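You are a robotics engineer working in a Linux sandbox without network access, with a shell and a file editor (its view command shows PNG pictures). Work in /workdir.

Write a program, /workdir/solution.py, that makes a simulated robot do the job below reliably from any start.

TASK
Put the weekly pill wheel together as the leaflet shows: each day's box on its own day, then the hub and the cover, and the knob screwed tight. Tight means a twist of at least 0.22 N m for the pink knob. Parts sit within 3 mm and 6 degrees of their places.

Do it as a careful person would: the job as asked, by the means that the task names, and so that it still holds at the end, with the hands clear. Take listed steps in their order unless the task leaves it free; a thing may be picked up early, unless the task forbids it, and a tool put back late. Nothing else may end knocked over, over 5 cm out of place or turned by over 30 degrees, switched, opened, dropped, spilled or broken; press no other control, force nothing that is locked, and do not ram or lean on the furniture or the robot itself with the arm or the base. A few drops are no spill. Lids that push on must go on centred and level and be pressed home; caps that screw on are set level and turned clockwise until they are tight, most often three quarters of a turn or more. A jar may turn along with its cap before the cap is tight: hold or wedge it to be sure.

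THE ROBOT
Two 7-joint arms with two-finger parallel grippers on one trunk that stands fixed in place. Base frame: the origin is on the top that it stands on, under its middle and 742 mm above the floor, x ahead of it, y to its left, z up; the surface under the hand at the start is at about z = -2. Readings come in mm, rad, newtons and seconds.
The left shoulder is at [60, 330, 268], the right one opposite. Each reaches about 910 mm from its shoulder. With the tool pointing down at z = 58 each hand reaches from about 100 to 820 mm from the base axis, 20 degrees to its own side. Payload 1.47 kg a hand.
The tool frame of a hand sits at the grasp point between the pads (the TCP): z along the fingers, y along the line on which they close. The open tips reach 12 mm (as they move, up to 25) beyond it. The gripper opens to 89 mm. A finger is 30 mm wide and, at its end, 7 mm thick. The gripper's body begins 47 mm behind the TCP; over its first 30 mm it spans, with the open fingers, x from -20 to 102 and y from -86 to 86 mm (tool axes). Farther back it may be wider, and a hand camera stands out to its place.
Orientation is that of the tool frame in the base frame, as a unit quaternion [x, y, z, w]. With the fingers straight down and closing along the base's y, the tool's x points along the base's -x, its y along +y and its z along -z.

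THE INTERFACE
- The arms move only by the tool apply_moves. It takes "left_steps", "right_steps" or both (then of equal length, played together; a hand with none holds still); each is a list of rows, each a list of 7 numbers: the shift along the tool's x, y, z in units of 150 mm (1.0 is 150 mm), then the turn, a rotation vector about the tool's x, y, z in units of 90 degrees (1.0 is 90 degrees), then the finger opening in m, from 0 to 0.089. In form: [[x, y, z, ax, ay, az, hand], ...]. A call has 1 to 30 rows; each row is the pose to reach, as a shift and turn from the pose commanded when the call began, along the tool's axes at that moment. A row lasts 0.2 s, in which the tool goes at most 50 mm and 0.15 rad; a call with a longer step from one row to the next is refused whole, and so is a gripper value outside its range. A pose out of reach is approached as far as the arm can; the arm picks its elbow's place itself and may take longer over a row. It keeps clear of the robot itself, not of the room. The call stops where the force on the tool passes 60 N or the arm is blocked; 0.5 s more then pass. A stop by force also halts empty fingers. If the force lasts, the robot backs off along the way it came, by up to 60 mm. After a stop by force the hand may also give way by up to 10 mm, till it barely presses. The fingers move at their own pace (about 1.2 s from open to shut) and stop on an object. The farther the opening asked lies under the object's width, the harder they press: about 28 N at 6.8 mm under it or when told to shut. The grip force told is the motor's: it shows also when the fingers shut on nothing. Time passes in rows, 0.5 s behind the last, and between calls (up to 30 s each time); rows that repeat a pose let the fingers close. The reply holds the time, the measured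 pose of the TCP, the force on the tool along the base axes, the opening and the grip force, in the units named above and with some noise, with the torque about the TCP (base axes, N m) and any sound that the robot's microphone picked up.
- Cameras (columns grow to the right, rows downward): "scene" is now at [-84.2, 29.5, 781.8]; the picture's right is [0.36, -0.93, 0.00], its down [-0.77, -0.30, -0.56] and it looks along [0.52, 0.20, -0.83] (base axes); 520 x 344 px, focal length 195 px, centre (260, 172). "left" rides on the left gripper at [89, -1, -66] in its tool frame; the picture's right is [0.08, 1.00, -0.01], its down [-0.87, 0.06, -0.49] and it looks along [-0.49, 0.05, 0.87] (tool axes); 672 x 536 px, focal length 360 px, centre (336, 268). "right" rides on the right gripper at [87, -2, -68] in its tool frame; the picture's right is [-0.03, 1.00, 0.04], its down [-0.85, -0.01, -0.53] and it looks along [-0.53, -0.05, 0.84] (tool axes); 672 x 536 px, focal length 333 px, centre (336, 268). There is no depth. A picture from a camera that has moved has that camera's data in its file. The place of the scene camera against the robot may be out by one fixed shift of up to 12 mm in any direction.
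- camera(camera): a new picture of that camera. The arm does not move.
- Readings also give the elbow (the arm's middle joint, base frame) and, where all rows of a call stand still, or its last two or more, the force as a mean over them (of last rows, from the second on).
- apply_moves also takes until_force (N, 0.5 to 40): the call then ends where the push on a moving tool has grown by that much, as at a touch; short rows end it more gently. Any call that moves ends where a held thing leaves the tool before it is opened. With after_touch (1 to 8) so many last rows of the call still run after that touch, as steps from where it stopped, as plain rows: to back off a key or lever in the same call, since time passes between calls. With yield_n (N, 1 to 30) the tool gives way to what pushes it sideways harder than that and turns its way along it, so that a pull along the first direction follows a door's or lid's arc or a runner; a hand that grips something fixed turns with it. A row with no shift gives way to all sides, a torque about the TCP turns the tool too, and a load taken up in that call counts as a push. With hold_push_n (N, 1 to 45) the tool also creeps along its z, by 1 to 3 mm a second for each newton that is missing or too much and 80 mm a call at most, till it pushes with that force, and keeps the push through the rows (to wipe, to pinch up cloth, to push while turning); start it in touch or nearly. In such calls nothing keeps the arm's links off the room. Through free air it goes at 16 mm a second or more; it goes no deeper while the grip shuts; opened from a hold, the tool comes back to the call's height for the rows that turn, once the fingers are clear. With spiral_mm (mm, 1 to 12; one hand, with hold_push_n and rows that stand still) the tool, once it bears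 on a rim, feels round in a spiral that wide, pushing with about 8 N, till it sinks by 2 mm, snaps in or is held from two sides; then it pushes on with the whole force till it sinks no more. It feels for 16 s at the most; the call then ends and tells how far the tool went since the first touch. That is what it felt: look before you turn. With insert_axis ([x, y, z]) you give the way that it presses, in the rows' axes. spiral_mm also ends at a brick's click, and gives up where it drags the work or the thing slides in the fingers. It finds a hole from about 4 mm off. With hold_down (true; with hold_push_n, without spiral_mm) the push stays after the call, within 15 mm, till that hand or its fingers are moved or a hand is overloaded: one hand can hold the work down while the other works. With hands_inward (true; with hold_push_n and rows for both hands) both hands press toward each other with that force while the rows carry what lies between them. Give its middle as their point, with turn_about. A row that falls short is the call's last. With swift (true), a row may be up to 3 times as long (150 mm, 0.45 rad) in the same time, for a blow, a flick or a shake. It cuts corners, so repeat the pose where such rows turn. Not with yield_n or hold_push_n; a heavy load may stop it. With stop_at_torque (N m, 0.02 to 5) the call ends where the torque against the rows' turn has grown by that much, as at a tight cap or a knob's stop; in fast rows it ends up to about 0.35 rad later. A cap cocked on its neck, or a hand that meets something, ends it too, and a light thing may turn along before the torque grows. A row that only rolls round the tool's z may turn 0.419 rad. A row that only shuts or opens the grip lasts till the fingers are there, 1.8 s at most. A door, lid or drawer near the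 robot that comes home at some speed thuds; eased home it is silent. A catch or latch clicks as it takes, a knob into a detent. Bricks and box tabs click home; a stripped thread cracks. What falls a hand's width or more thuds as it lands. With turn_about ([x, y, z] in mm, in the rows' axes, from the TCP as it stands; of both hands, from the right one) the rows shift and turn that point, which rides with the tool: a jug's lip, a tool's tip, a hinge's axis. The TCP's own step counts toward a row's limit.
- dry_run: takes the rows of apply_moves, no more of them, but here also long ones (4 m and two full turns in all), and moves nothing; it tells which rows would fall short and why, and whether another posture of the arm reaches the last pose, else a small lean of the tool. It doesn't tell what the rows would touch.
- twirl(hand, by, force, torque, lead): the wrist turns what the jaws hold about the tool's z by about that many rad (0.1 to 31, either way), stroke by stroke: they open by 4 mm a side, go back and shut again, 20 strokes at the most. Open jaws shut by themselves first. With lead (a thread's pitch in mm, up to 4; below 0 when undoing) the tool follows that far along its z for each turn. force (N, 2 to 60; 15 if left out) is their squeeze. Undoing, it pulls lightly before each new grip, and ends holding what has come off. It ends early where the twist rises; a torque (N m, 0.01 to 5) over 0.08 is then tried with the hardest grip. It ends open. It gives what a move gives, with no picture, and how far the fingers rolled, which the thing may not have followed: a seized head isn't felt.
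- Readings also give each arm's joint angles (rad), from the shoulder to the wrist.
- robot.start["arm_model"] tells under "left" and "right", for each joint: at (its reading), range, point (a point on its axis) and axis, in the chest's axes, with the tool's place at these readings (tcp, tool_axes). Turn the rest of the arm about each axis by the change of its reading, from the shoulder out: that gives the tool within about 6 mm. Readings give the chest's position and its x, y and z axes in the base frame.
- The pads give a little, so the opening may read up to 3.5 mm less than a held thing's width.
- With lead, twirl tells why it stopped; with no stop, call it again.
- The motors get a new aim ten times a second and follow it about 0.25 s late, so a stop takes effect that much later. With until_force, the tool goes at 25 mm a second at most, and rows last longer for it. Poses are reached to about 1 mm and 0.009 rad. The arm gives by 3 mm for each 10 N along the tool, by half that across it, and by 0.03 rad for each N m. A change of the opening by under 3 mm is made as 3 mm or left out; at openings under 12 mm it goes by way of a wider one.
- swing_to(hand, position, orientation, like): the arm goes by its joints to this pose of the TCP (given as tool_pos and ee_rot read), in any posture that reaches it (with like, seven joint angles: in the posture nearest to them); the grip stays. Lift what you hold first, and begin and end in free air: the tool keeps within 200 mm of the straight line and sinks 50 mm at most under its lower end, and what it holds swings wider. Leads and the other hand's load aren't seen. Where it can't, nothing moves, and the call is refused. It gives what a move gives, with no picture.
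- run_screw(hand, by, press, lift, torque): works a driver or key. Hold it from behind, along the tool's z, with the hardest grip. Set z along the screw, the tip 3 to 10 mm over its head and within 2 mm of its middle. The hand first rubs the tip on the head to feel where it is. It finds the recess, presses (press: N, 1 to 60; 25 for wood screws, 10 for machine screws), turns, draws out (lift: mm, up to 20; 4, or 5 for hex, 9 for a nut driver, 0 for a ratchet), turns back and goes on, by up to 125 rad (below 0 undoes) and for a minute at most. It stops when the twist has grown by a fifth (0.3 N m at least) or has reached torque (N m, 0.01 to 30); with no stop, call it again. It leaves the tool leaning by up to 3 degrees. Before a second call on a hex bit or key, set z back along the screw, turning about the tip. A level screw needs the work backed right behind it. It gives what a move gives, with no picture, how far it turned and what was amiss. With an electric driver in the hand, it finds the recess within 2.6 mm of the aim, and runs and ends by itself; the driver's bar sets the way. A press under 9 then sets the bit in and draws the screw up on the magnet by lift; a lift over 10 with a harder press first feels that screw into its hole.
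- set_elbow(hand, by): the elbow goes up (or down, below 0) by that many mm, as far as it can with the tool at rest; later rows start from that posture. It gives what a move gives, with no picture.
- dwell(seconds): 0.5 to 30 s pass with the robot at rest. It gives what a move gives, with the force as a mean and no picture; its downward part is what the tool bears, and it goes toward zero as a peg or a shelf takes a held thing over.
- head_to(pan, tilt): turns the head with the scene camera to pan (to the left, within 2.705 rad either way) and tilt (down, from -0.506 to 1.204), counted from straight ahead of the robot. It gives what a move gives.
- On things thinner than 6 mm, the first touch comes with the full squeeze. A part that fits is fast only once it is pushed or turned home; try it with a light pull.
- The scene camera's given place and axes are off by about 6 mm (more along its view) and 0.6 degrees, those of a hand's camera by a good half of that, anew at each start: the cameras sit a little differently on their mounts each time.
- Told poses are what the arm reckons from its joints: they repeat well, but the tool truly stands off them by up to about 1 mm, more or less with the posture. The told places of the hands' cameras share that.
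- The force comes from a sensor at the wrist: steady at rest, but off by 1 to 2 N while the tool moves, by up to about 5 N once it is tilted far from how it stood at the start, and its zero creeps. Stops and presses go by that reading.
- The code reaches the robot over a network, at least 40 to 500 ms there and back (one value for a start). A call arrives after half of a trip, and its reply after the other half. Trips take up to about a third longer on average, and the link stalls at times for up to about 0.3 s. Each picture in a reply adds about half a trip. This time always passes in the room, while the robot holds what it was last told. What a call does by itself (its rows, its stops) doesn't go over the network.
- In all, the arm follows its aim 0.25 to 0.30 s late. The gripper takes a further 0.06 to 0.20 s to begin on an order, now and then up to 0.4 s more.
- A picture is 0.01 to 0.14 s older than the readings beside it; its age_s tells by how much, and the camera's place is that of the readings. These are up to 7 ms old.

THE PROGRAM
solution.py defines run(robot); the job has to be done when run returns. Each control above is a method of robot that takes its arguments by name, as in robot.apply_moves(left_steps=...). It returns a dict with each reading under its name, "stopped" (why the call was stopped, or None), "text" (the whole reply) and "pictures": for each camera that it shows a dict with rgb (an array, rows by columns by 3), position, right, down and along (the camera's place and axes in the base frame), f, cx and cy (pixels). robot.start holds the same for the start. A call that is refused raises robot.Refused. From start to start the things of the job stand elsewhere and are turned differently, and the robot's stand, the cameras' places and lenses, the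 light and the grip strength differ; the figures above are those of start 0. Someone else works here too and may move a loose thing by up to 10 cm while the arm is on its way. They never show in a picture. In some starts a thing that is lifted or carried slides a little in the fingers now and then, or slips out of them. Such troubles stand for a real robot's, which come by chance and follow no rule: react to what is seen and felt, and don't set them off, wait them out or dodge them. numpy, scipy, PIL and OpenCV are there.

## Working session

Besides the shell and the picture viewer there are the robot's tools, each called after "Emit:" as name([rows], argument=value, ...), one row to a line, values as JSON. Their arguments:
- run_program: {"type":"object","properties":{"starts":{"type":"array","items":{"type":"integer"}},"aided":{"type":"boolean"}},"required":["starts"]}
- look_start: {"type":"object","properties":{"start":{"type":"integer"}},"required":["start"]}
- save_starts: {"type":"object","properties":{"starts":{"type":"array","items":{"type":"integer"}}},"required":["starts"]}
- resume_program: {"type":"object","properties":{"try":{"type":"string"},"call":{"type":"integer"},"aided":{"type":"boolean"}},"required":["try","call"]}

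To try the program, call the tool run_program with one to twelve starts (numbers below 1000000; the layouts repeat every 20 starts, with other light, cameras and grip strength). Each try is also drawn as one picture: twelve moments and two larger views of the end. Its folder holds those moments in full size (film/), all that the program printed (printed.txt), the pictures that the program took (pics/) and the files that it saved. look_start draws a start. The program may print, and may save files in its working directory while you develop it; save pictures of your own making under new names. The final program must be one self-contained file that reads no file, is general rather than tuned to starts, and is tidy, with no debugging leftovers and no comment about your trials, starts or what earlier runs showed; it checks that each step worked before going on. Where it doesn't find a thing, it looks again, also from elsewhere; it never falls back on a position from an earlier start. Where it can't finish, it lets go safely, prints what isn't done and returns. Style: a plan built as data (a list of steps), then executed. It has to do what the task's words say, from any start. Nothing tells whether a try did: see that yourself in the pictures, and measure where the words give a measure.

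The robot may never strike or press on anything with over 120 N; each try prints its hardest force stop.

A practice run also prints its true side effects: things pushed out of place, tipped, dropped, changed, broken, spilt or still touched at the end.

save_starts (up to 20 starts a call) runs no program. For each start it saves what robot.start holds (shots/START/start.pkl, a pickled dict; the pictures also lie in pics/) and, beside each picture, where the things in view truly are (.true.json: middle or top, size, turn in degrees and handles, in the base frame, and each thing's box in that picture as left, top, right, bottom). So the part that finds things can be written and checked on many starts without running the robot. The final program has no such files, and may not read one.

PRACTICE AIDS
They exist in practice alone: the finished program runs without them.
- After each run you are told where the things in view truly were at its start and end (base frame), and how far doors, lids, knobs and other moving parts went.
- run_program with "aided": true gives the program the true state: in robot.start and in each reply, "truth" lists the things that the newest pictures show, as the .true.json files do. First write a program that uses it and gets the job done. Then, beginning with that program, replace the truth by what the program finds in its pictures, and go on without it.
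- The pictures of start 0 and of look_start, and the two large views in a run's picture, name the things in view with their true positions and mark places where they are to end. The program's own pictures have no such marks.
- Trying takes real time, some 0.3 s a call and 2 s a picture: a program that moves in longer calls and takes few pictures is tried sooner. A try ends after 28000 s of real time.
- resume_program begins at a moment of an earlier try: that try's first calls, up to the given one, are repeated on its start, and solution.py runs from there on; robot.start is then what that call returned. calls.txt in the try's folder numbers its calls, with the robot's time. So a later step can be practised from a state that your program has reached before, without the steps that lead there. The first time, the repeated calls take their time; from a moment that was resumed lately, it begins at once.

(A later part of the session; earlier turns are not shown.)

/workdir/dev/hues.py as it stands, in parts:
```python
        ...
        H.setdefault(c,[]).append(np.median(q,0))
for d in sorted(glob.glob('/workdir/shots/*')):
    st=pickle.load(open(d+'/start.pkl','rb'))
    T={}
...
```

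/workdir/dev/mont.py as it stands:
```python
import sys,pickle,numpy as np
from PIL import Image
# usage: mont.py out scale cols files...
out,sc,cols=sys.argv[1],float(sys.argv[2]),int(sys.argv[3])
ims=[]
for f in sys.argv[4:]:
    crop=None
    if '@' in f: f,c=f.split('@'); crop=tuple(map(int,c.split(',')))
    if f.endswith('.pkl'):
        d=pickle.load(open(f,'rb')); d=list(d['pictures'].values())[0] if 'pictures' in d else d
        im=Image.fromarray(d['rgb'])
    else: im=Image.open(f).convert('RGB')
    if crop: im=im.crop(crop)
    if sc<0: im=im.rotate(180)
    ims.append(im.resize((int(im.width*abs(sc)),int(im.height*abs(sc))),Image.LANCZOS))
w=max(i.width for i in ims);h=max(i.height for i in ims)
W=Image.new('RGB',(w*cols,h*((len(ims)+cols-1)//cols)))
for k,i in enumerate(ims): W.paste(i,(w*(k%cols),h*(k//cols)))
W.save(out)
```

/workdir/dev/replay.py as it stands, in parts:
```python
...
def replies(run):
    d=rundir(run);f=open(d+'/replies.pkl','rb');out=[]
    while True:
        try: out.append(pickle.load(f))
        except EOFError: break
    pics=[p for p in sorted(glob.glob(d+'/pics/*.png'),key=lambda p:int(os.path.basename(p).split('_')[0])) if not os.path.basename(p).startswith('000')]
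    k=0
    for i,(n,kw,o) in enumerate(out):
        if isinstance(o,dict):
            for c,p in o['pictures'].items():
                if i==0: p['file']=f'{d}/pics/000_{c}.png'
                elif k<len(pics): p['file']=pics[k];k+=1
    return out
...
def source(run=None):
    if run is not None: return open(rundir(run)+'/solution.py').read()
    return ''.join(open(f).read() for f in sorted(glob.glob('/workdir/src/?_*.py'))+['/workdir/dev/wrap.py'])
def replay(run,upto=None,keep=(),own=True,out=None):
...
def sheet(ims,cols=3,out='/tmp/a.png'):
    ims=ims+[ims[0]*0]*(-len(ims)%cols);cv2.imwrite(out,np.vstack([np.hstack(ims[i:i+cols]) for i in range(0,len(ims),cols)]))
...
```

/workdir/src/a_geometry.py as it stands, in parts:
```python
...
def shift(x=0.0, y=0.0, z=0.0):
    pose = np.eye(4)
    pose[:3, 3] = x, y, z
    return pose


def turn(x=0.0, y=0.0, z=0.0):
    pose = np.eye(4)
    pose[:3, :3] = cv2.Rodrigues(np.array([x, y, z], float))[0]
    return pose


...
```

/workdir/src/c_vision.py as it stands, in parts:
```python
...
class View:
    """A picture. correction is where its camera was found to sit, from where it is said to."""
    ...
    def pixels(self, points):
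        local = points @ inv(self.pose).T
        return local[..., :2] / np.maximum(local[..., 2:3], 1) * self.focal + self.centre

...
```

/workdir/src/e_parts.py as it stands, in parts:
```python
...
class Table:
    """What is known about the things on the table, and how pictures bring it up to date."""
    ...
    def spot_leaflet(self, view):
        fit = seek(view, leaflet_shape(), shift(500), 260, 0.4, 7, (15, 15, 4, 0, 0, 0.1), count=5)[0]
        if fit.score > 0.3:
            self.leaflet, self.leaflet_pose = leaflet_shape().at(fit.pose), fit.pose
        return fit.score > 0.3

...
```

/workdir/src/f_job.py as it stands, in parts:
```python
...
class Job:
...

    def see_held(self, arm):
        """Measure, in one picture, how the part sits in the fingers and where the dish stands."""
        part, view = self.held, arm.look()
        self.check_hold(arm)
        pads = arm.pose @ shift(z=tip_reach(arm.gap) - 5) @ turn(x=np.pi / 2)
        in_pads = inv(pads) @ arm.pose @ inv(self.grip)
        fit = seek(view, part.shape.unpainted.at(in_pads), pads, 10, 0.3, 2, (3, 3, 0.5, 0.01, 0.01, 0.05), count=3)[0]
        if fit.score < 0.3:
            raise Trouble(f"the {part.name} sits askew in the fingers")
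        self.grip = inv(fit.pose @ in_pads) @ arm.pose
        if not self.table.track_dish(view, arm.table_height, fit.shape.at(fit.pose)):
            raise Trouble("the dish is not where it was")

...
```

```bash
cd /workdir && cat > dev/lg.sh <<'EOF'
#!/bin/bash
# lg.sh run from to [grep -v pattern]
f=$(ls -d /workdir/runs/$(printf %03d $1)_*)/log.txt
awk -v a=$2 -v b=$3 '$1>=a && $1<=b' $f | grep -Ev "${4:-^$}" | sed -E 's/  +/ /g; s/\[ /[/g; s/ \]/]/g; s/apply_moves stopped in //; s/ hand\)/)/' | cut -c1-190
EOF
chmod +x dev/lg.sh; grep see_held runs/038_start36/log.txt | sed -E 's/ at \[[^]]*\]//; s/scores.*//; s/ +/ /g; s/\[ /[/g; s/see_held //' | head -40;  dev/lg.sh 38 55 70
```

```text
 42 tilt 0.6/0 err [0.1 -0.1 0.7] 0.2 in tool [-0.1 -0.3 40.7] misfit [2.19 60.24 0.01] sc 0.79 
 45 tilt 1.1/0 err [-0.6 -1. 0.8] 0.2 in tool [0.7 0. 40.6] misfit [0.78 12.93 0.02] sc 0.72 
 49 tilt 0.3/1 err [-0.4 -1.2 0.8] 0.3 in tool [0.8 -0.4 41. ] misfit [0.47 -0.13 0.01] sc 0.63 
 83 tilt 1.0/0 err [-0.2 -0.4 -0.4] 0.7 in tool [3.6 -0.4 42. ] misfit [1.11 58.04 0.02] sc 0.73 
 86 tilt 3.8/1 err [-2. 4.3 -4.5] 0.7 in tool [-2.2 -0.6 46.4] misfit [5.17 8.81 0.07] sc 0.64 
 90 tilt 3.8/5 err [-0.5 0.1 0.9] 0.8 in tool [3. -0.3 42.7] misfit [3.36 6.07 0.07] sc 0.63 
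 92 tilt 4.1/5 err [-0.2 -0.3 1.1] 0.7 in tool [3.5 -0.1 42.7] misfit [3.48 13.52 0.07] sc 0.65 
 96 tilt 0.4/0 err [-0.2 0.5 -0.9] 0.6 in tool [2.9 -0.5 42.4] misfit [0.57 -0.69 0.01] sc 0.62 
 114 tilt 0.9/0 err [-0.9 -0.2 -0.6] 0.6 in tool [3.2 -0.5 41.6] misfit [1.01 57.93 0.02] sc 0.77 
 117 tilt 0.2/1 err [0.2 -0.3 -0.1] 0.5 in tool [3.5 -0.4 41.4] misfit [0.42 12.15 0.01] sc 0.67 
 121 tilt 0.0/1 err [-0.3 -0.6 -0. ] 0.6 in tool [3.3 -0.1 41.8] misfit [1.19 0.27 0.01] sc 0.68 
 142 tilt 0.3/0 err [-0.1 0.3 -0.2] -0.7 in tool [-5.3 -0. 41.5] misfit [1.93 58.72 0.01] sc 0.74 
 145 tilt 6.7/3 err [-0.3 0.7 0.6] -0.4 in tool [-6.8 0.1 43.1] misfit [0.84 12.04 0.12] sc 0.73 
 149 tilt 4.3/5 err [1.2 1.1 1.4] 0.2 in tool [-7.2 -0.1 43. ] misfit [1.99 0.86 0.08] sc 0.81 
 165 tilt 0.1/0 err [-0.7 0.8 -0.2] 0.2 in tool [-5.8 -0.2 41.8] misfit [3.34 59.73 0.01] sc 0.66 
 168 tilt 0.8/0 err [0.4 -1.2 0.6] -0.7 in tool [-4.2 -0.2 40.5] misfit [1.87 14.23 0.01] sc 0.64 
 172 tilt 1.4/1 err [0.7 -1.8 2.4] -0.7 in tool [-3.3 -0.7 39.5] misfit [2.03 1.82 0.02] sc 0.63 
 191 tilt 7.1/6 err [-0.2 -0.4 2.3] -0.3 in tool [8.9 0.1 43.2] misfit [5.97 57.91 0.12] sc 0.75 
 194 tilt 0.6/1 err [-0.1 -1.1 -1.3] 0.2 in tool [8.2 -0.4 43.6] misfit [0.56 13.1 0.01] sc 0.74 
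 198 tilt 0.3/1 err [-0.2 -0.9 0. ] 0.6 in tool [8.3 -0.1 43.2] misfit [0.88 1.3 0.01] sc 0.64 
 215 tilt 0.6/0 err [-0.1 0.1 -0.6] -0.5 in tool [0.3 -0.4 41.3] misfit [1.2 59.75 0.01] sc 0.92 
 218 tilt 0.3/0 err [-0.5 -0.5 0.1] -0.3 in tool [0.2 -0.3 41.4] misfit [0.62 13.06 0. ] sc 0.69 
 221 tilt 0.6/0 err [-0.5 -0. -0.2] -0.4 in tool [0.1 -0.3 41.2] misfit [0.34 8.67 0.01] sc 0.66 
 243 tilt 0.2/0 err [-0.5 -0.8 -0.3] in tool [-1. -0.6 41.2] misfit [4.67 59.05 0. ] sc 0.72 
 247 tilt 0.7/0 err [-0.7 0. 0.1] in tool [-0.9 -0.6 40.7] misfit [0.06 10.05 0.01] sc 0.61 
 269 tilt 0.2/0 err [-0.1 0. 0.5] in tool [0.6 -0.5 35.1] misfit [0.72 38.81 0. ] sc 0.82 
 273 TROUBLE the dish is not where it was
 293 tilt 0.1/0 err [-1.2 -0.3 0.2] in tool [-1. -0.4 36.2] misfit [1.25 38.74 0. ] sc 0.85 
 297 TROUBLE the dish is not where it was
 317 tilt 0.5/1 err [-0.7 -0.3 1.5] in tool [-0.4 -0.3 36.1] misfit [2.72 39.1 0.01] sc 0.85 
 321 TROUBLE the dish is not where it was
 341 tilt 0.2/0 err [-0.3 0.2 0.4] in tool [-0.4 -0.3 35.7] misfit [2.32 38.88 0. ] sc 0.84 
 345 TROUBLE the dish is not where it was
 365 tilt 0.3/0 err [-1.1 -0.3 0.7] in tool [-0.9 -0.3 35.9] misfit [1.84 38.43 0.01] sc 0.83 
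 369 tilt 0.3/0 err [-0.5 -0.3 1. ] in tool [-0.6 -0.4 36.1] misfit [0.2 0.47 0.01] sc 0.77 
 392 TROUBLE the dish is not where it was
 419 TROUBLE the dish is not where it was
 446 TROUBLE the dish is not where it was
 473 TROUBLE the dish is not where it was
 500 TROUBLE the dish is not where it was
 56 track_dish True at [302.9 66. -8.6] tilt 0.0/0 err [-0.1 -1. -0.6] 0.3 yaw -134.0 scores [0.85 0.85]
 56 check_seats at [302.9 66. -8.6] tilt 0.0/0 err [-0.1 -1. -0.6] 0.3 yaw -134.0 | gre[0.4 -1.48 0.01] at [348.5 51.3 -5.4] tilt 0.4/0 err [0.6 -0.7 -1.4] -0.2 scores [0.89 0.87 0.87 0.77]
 56 > install yellow box t=111.8
 60 spot yellow box True at [360.2 341.9 -4.] tilt 0.0/0 err [0.2 -0.1 1.] 0.2 scores [0.94 0.94 0.91 0.43]
 63 # row 8 (left): touch 
 63 TROUBLE pick the fingers met something on the way to the yellow box
 63 TROUBLE install the fingers met something on the way to the yellow box
 63 > recover t=122.1
 64 > find_dish left t=124.0
 67 track_dish True at [302.9 65.4 -8.7] tilt 0.0/0 err [-0.1 -1.6 -0.7] 0.4 yaw -134.0 scores [0.8 0.8]
 67 > install yellow box t=128.6
 70 spot yellow box False none (true ([310.0, 330.0, 8.0], 0)) scores [0.05 0.04 0.04 0.03]
 70 > find yellow box t=133.0
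```

```bash
cd /workdir && dev/lg.sh 38 222 273; dev/lg.sh 38 369 392;  python dev/replay.py 38 269 273 392
```

```text
 228 track_dish True at [303.3 65.6 -9.] tilt 0.0/0 err [0.3 -0.4 -1.] 0.4 yaw -135.0 scores [0.75 0.75]
 228 check_seats at [303.3 65.5 -9.] tilt 0.0/0 err [0.3 -0.5 -1.] 0.4 yaw -135.0 | tea[0.55 -0.44 0.02] at [318.7 20.5 -4.7] tilt 1.2/0 err [-0.1 -0.7 -0.7] 0.2 scores [0.93 0.93 0.91 0.91]
 228 > install hub t=377.0
 228 > find hub t=377.0
 233 track_dish True at [307.5 66.2 -9.2] tilt 0.0/0 err [4.5 0.2 -1.2] -0.4 yaw -135.0 scores [0.77 0.35]
 233 spot hub True at [292.6 -309. -5.2] tilt 0.0/0 err [-1.4 -0. -1.2] scores [0.7 0.69 0.53 0.45]
 233 spot cover True at [336.4 -179.5 -7.2] tilt 0.0/0 err [-0.6 0.5 -3.2] scores [0.87 0.87 0.41 0.21]
 233 spot knob True at [387.7 -323.6 -4.7] tilt 0.0/0 err [-1.3 -0.6 -0.7] yaw 134.0 scores [0.75 0.74 0.]
 236 spot hub True at [293.2 -308.9 -4.5] tilt 0.0/0 err [-0.8 0.1 -0.5] scores [0.9 0.9 0.9 0.21]
 240 pick hub lean 0.00 True roll -0.09 gap -0.55 room 33.60
 243 track_dish True at [302.8 65.6 -9.] tilt 0.0/0 err [-0.2 -0.4 -1.] -0.4 yaw -135.0 scores [0.76 0.28]
 243 see_held at [307.4 66.2 54.7] tilt 0.2/0 err [-0.5 -0.8 -0.3] in tool [-1. -0.6 41.2] misfit [4.67 59.05 0.] sc 0.72 scores [0.76 0.72 0.72 0.71]
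 247 track_dish True at [303.3 66. -8.6] tilt 0.0/0 err [-0.7 0. -0.6] -0.5 yaw -135.0 scores [0.75 0.75]
 247 see_held at [303.2 66. 6.1] tilt 0.7/0 err [-0.7 0. 0.1] in tool [-0.9 -0.6 40.7] misfit [0.06 10.05 0.01] sc 0.61 scores [0.75 0.75 0.61 0.61]
 254 track_dish True at [303.6 65.6 -9.] tilt 0.0/0 err [-0.4 -0.4 -1.] -0.4 yaw -135.0 scores [0.71 0.71]
 254 check_seats at [303.7 65.6 -9.] tilt 0.0/0 err [-0.3 -0.4 -1.] -0.4 yaw -135.0 | ora!!None hub[0.47 0.72 0.01] at [304. 65.9 -3.5] tilt 0.3/0 err [0. -0. 0.5] scores [0.92 0.92 0.91 0.9
 258 track_dish True at [303.9 65.8 -9.3] tilt 0.0/0 err [-0.1 -0.2 -1.3] -0.4 yaw -135.0 scores [0.73 0.73]
 258 check_seats at [303.9 65.9 -9.3] tilt 0.0/0 err [-0.1 -0.1 -1.3] -0.4 yaw -135.0 | hub[0.23 0.65 0.01] at [304. 66. -4.] tilt 0.4/0 err [0.1 -0. 0.] scores [0.96 0.96 0.95 0.94]
 258 > install cover t=430.3
 262 spot cover True at [336.2 -180.1 -4.6] tilt 0.0/0 err [-0.8 -0.1 -0.6] scores [0.91 0.91 0.88 0.24]
 266 pick cover lean 0.00 True roll 0.02 gap -0.64 room 113.62
 269 track_dish True at [303.6 66.4 -8.7] tilt 0.0/0 err [-0.4 0.4 -0.7] -0.5 yaw -135.0 scores [0.3 0.3]
 269 see_held at [303.9 67. 55.5] tilt 0.2/0 err [-0.1 0. 0.5] in tool [0.6 -0.5 35.1] misfit [0.72 38.81 0.] sc 0.82 scores [0.82 0.82 0.82 0.82]
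 273 track_dish False at [303.6 66.4 -8.7] tilt 0.0/0 err [-0.4 0.4 -0.7] -0.5 yaw -135.0 scores [0.22 0.22]
 273 TROUBLE see_held the dish is not where it was
 273 TROUBLE install the dish is not where it was
 273 > recover t=458.6
 273 > set_down t=458.6
 369 track_dish True at [302.7 65.7 -8.9] tilt 0.0/0 err [-0.3 -0.3 -0.9] -0.8 yaw -135.0 scores [0.25 0.25]
 369 see_held at [302.5 65.6 17.] tilt 0.3/0 err [-0.5 -0.3 1.] in tool [-0.6 -0.4 36.1] misfit [0.2 0.47 0.01] sc 0.77 scores [0.77 0.77 0.77 0.52]
 376 track_dish True at [303.4 65.6 -9.2] tilt 0.0/0 err [0.4 -0.4 -1.2] -0.7 yaw -135.0 scores [0.28 0.28]
 376 check_seats at [303.4 65.6 -9.2] tilt 0.0/0 err [0.4 -0.4 -1.2] -0.7 yaw -135.0 | cov[0.15 0.48 0.] at [303.3 65.6 16.6] tilt 0.2/0 err [0.2 -0.4 -0.4] scores [0.8 0.8 0.76]
 376 > screw_on t=641.4
 378 track_dish True at [303.3 65.7 -9.2] tilt 0.0/0 err [0.3 -0.3 -1.2] -0.7 yaw -135.0 scores [0.33 0.33]
 378 see_knob None none (true ([390.0, -322.0, 5.0], 0)) scores [0.33 0.33 0.02 0.02]
 378 > find knob t=643.0
 381 track_dish True at [307.2 66. -9.] tilt 0.0/0 err [4.2 -0. -1.] -0.6 yaw -135.0 scores [0.49 0.27]
 381 spot knob True at [388.9 -323.3 -4.5] tilt 0.0/0 err [-1.1 -1.3 -0.5] yaw 134.0 scores [0.72 0.72 0.]
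 384 spot knob True at [389.9 -321.9 -4.2] tilt 0.0/0 err [-0.1 0.1 -0.2] yaw 134.0 scores [0.77 0.77 0.77 0.34]
 388 pick knob lean 0.00 True roll -0.03 gap -0.60 room 129.34
 392 track_dish False at [307.2 66. -9.] tilt 0.0/0 err [4.2 -0. -1.] -0.6 yaw -135.0 scores [0.23 0.1]
 392 TROUBLE see_held the dish is not where it was
 392 TROUBLE screw_on the dish is not where it was
 392 > recover t=666.8
 392 > set_down t=666.8
install yellow box: the fingers met something on the way to the yellow box
install cover: the dish is not where it was
install cover: the dish is not where it was
install cover: the dish is not where it was
install cover: the dish is not where it was
screw_on: the dish is not where it was
```

View /tmp/a.png

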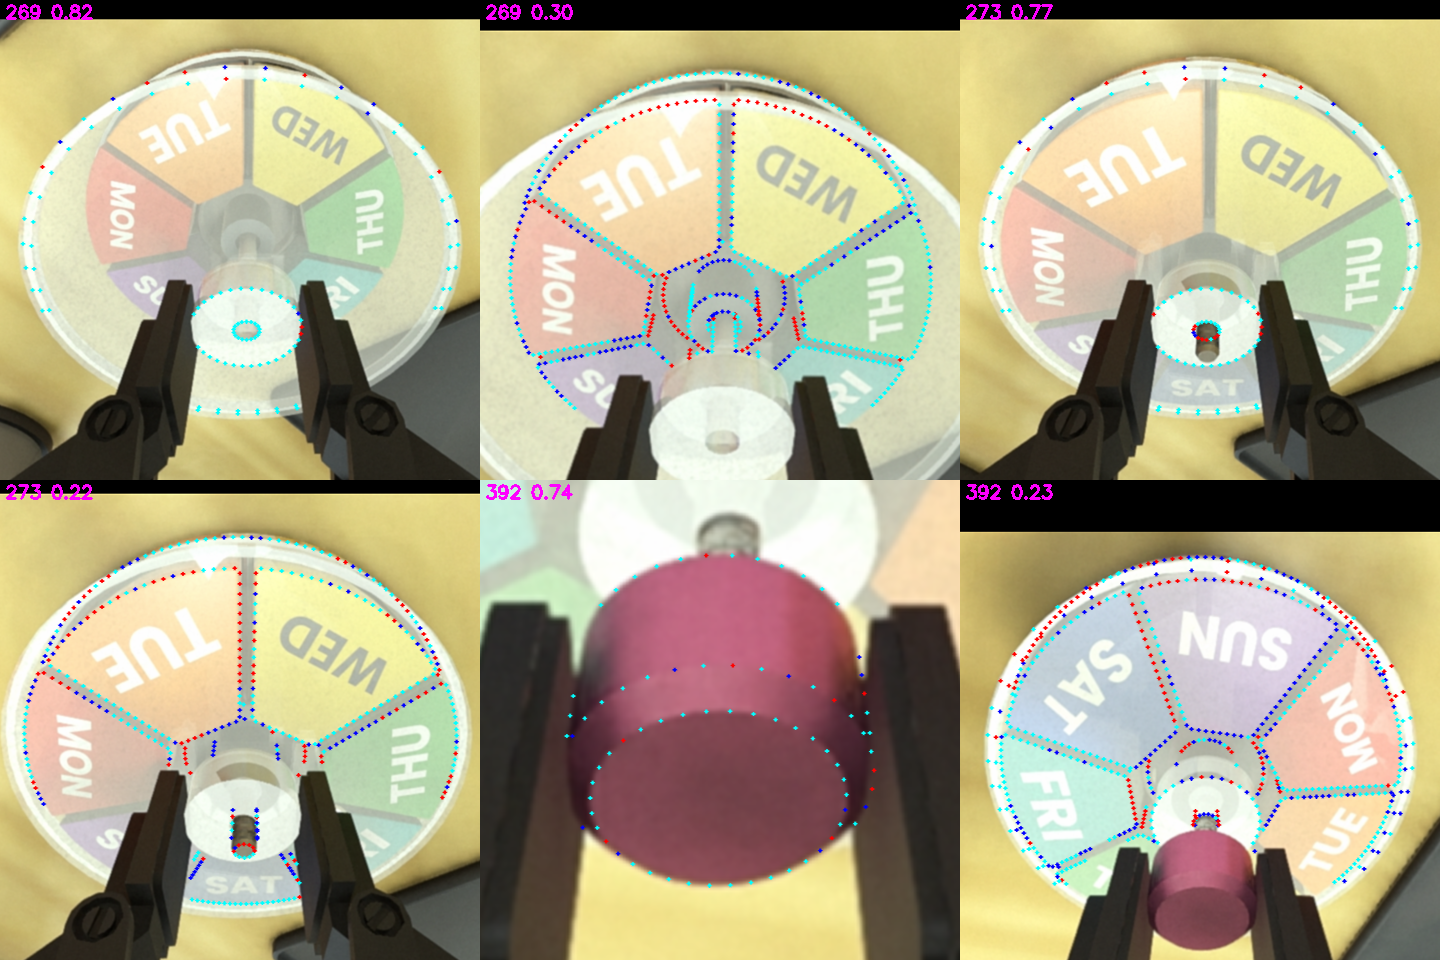

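```bash
cd /workdir && ls runs | head -20; ls pics | head; ls runs/001*/ runs/002*/pics | head -50
```

```text
002_start0
003_start0
005_start0
006_start13
007_start13
008_start7
009_start16
010_start16
011_start5
012_start5
013_start16
014_start36
015_start36
016_start36
017_start36
018_start36
019_start36
020_start36
021_start36
022_start36
runs/002_start0/pics:
000_left.json
000_left.png
000_right.json
000_right.png
000_scene.json
000_scene.png
005_left.json
005_left.png
007_left.json
007_left.png
009_left.json
009_left.png
012_left.json
012_left.png
015_left.json
015_left.png
019_left.json
019_left.png
021_left.json
021_left.png
025_right.json
025_right.png
027_right.json
027_right.png
031_right.json
031_right.png
033_right.json
033_right.pngls: cannot access 'runs/001*/': No such file or directory
```

```bash
cd /workdir && python - <<'EOF'
import json,glob
for f in sorted(glob.glob('runs/00[23]*/pics/*.json')):
    j=json.load(open(f))
    if 'along' in j and j['along'][0]>0.6: print(f,j['position'],j['along'])
EOF
```

```text
runs/002_start0/pics/005_left.json [308.4, 163.0, 317.3] [0.9344, 0.0524, -0.3525]
runs/002_start0/pics/007_left.json [308.3, -37.7, 316.9] [0.9346, 0.0516, -0.3518]
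runs/002_start0/pics/021_left.json [194.1, 147.0, 188.2] [0.8415, 0.242, -0.4829]
runs/002_start0/pics/027_right.json [232.2, -274.4, 166.2] [0.758, 0.4719, -0.4501]
runs/002_start0/pics/033_right.json [231.3, -289.7, 148.7] [0.842, -0.1702, -0.5119]
```

```bash
cd /workdir && python dev/mont.py /tmp/a.png 1.3 2 runs/002_start0/pics/005_left.png runs/002_start0/pics/007_left.png
```

```text
(no output)
```

View /tmp/a.png

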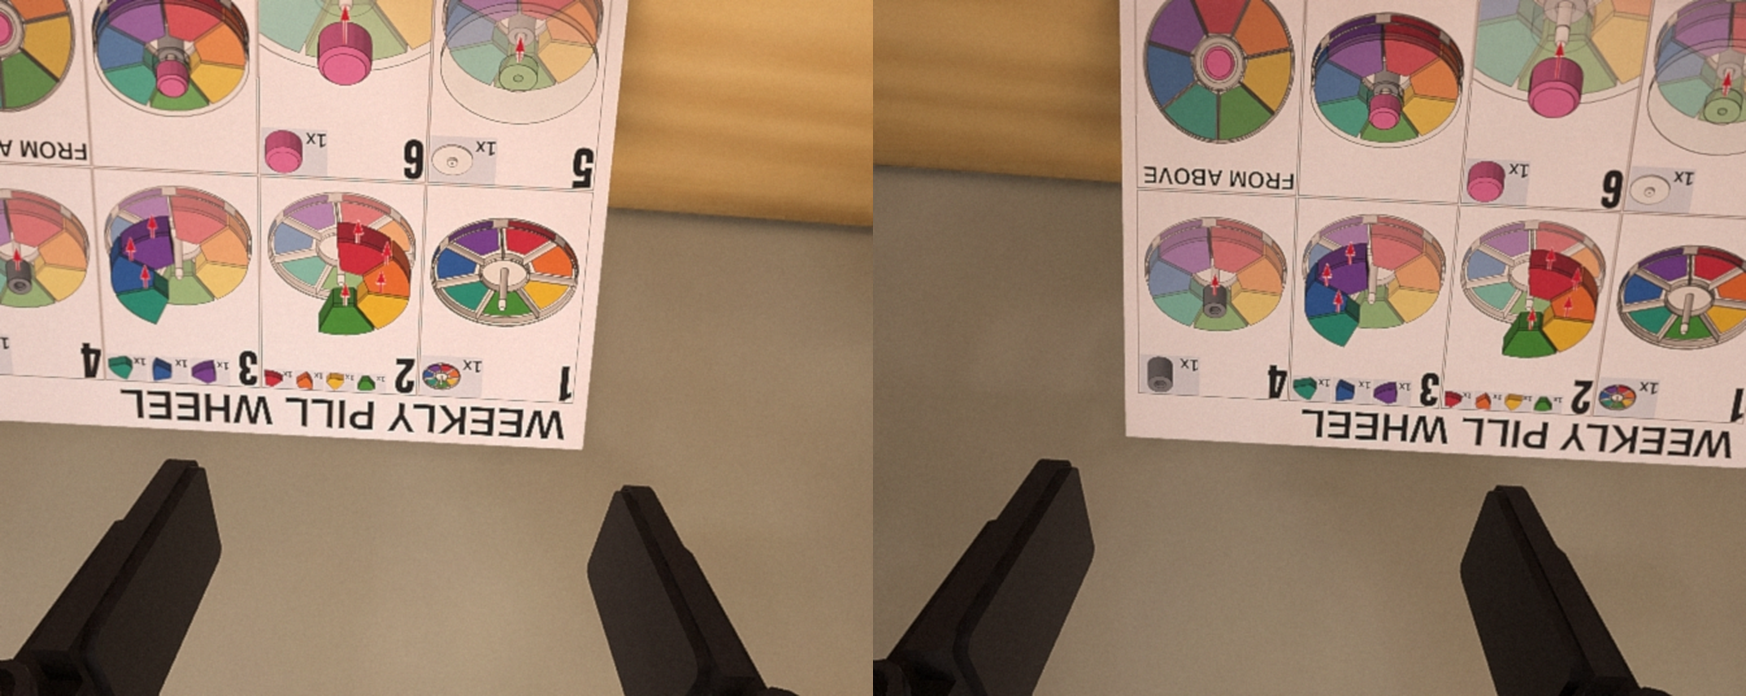

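```bash
cd /workdir && python - <<'EOF'
import sys;sys.path.insert(0,'/workdir/dev')
from replay import *
exec(source())
ims=[]
for d in sorted(glob.glob('/workdir/shots/*'),key=lambda d:int(d.split('/')[-1]))[:28]:
    st=pickle.load(open(d+'/start.pkl','rb'));v=View(st['pictures']['scene']);t=Table();t.spot_leaflet(v)
    P=t.leaflet_pose@turn(y=np.radians(-70));u,w=np.meshgrid(np.linspace(215,-215,380),np.linspace(285,120,140))
    px=v.pixels(np.dstack([w,u,0*u,1+0*u])@P.T)
    im=cv2.remap(st['pictures']['scene']['rgb'][...,::-1].copy(),np.float32(px),None,cv2.INTER_CUBIC);cv2.putText(im,d.split('/')[-1],(330,18),0,.5,(255,0,255),1);ims.append(im)
sheet(ims,4)
EOF
```

```text
   0   spot_leaflet True [574.05  70.84  -1.1 ] -89.74 [None, None] scores [0.47 0.47 0.47 0.44]
   0   spot_leaflet True [590.65 -20.    -3.92] -84.15 [None, None] scores [0.63 0.63 0.63 0.52]
   0   spot_leaflet True [597.24  54.59  -1.06] -91.12 [None, None] scores [0.61 0.61 0.55 0.51]
   0   spot_leaflet True [572.85  70.57  -3.33] -95.56 [None, None] scores [0.59 0.59 0.59 0.45]
   0   spot_leaflet True [545.97   5.48  -3.6 ] -96.41 [None, None] scores [0.65 0.64 0.64 0.37]
   0   spot_leaflet True [629.63 108.17  -4.59] -81.10 [None, None] scores [0.41 0.39 0.35 0.33]
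   0   spot_leaflet True [535.64 -32.55  -5.37] -94.32 [None, None] scores [0.42 0.38 0.38 0.3 ]
   0   spot_leaflet True [595.66  89.     0.28] -82.30 [None, None] scores [0.75 0.75 0.75 0.41]
   0   spot_leaflet True [634.87 134.7    1.9 ] -84.91 [None, None] scores [0.56 0.56 0.56 0.51]
   0   spot_leaflet False [96.5  0.   0. ] -90.00 [None, None] scores [0.29 0.26 0.21 0.18]
   0   spot_leaflet True [573.26  86.95   2.23] -88.78 [None, None] scores [0.58 0.58 0.58 0.56]
   0   spot_leaflet True [562.11  92.46  -2.23] -95.18 [None, None] scores [0.56 0.45 0.44 0.43]
   0   spot_leaflet True [617.39 -24.59   1.69] -92.21 [None, None] scores [0.65 0.54 0.54 0.49]
   0   spot_leaflet True [521.67 -96.55  -3.71] -97.31 [None, None] scores [0.52 0.49 0.45 0.43]
   0   spot_leaflet True [576.81  92.53  -5.77] -84.05 [None, None] scores [0.63 0.63 0.62 0.45]
   0   spot_leaflet True [590.07  61.74  -6.78] -86.84 [None, None] scores [0.58 0.58 0.58 0.47]
   0   spot_leaflet True [620.42  61.13   3.42] -87.41 [None, None] scores [0.56 0.56 0.49 0.49]
   0   spot_leaflet True [608.55  22.46  -3.85] -84.03 [None, None] scores [0.59 0.52 0.44 0.43]
   0   spot_leaflet True [583.32 122.85   4.1 ] -86.55 [None, None] scores [0.56 0.55 0.46 0.44]
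   0   spot_leaflet True [550.73   0.2    0.33] -79.93 [None, None] scores [0.48 0.48 0.39 0.38]
   0   spot_leaflet True [566.12  60.69  -4.83] -86.33 [None, None] scores [0.56 0.56 0.55 0.52]
   0   spot_leaflet True [596.54 -15.85  -1.2 ] -85.09 [None, None] scores [0.58 0.58 0.58 0.44]
   0   spot_leaflet True [582.92  67.58   0.76] -90.16 [None, None] scores [0.6  0.54 0.43 0.38]
   0   spot_leaflet True [551.7   76.29   0.29] -106.97 [None, None] scores [0.47 0.46 0.46 0.46]
   0   spot_leaflet True [630.75  56.82  -5.46] -87.33 [None, None] scores [0.66 0.66 0.66 0.57]
   0   spot_leaflet True [565.86  59.64  -0.91] -86.57 [None, None] scores [0.58 0.58 0.58 0.45]
   0   spot_leaflet True [596.53  -3.98   0.48] -75.26 [None, None] scores [0.41 0.41 0.35 0.29]
   0   spot_leaflet True [578.08  83.89  -1.72] -95.50 [None, None] scores [0.55 0.55 0.51 0.51]
```

View /tmp/a.png

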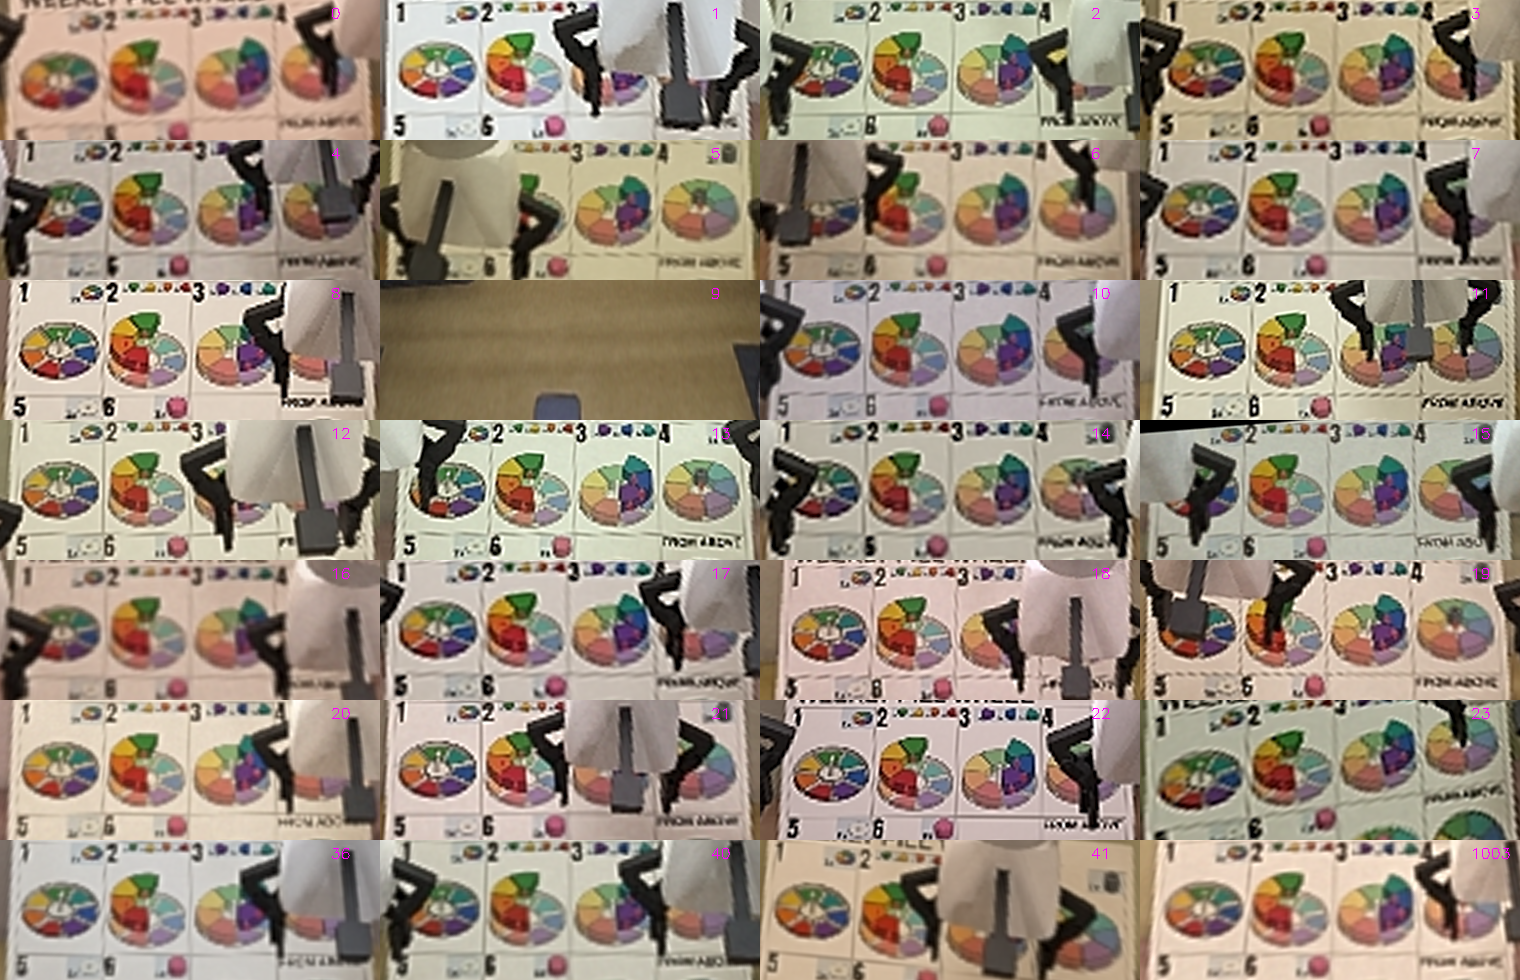

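```bash
cd /workdir && python - <<'EOF'
import sys;sys.path.insert(0,'/workdir/dev')
from replay import *
exec(source())
j=json.load(open('shots/0/pics/000_scene.true.json'));j=j if isinstance(j,list) else j['things']
x=[x for x in j if 'leaf' in x['name']][0];print(x)
ims=[]
L=shift(*x['centre'][:2],x['foot_top_z'][0])@turn(z=np.radians(x['yaw']+90))@shift(-96.5)
for f in('005_left','007_left','000_scene'):
    p=json.load(open(f'runs/002_start0/pics/{f}.json'));p['rgb']=cv2.imread(f'runs/002_start0/pics/{f}.png');v=View(p)
    P=L@turn(y=np.radians(-70));u,w=np.meshgrid(np.arange(250,-250,-1),np.arange(340,-40,-1))
    im=cv2.remap(p['rgb'],np.float32(v.pixels(np.dstack([w,u,0*u,1+0*u])@P.T)),None,cv2.INTER_CUBIC)
    cv2.rectangle(im,(40,58),(460,340),(0,255,0));ims.append(im)
sheet(ims,3)
EOF
```

```text
{'name': 'pill wheel leaflet', 'centre': [571.0, 63.0, 131.0], 'size': [420.0, 193.0, 265.0], 'yaw': -87.0, 'tilt': 0, 'foot_top_z': [-2.0, 263.0], 'box': [253, 99, 356, 184]}
```

View /tmp/a.png

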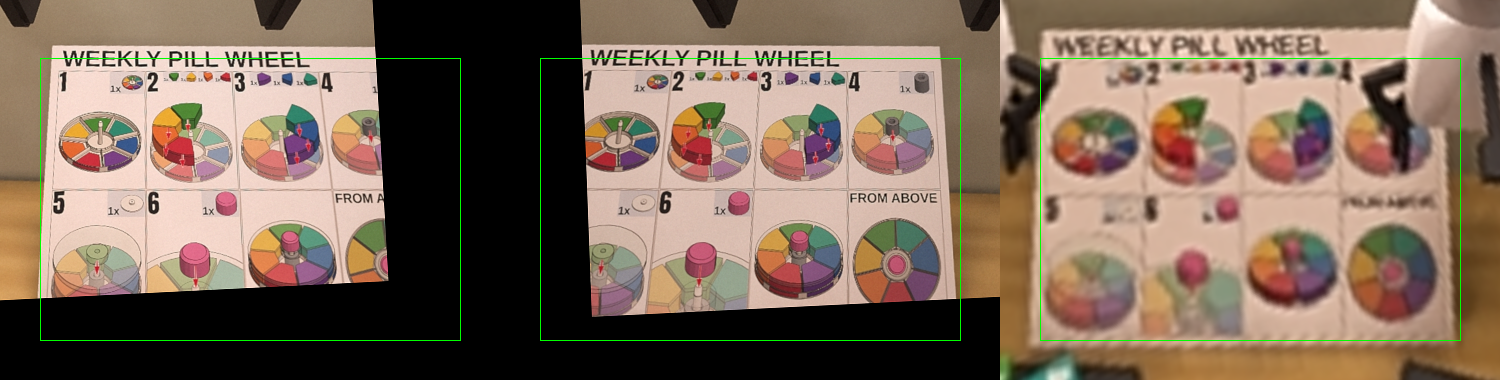

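```bash
cd /workdir && python - <<'EOF'
import sys;sys.path.insert(0,'/workdir/dev')
from replay import *
exec(source())
ims=[]
L=shift(571,63,-2)@turn(z=np.radians(3))@shift(-96.5,0,1.5)
for f in('005_left','007_left','000_scene'):
    p=json.load(open(f'runs/002_start0/pics/{f}.json'));p['rgb']=cv2.imread(f'runs/002_start0/pics/{f}.png');v=View(p)
    P=L@turn(y=np.radians(-62));u,w=np.meshgrid(np.arange(250,-250,-1),np.arange(340,-40,-1))
    im=cv2.remap(p['rgb'],np.float32(v.pixels(np.dstack([w,u,0*u,1+0*u])@P.T)),None,cv2.INTER_CUBIC)
    cv2.rectangle(im,(40,43),(460,340),(0,255,0));ims.append(im)
sheet(ims,3)
EOF
```

```text
(no output)
```

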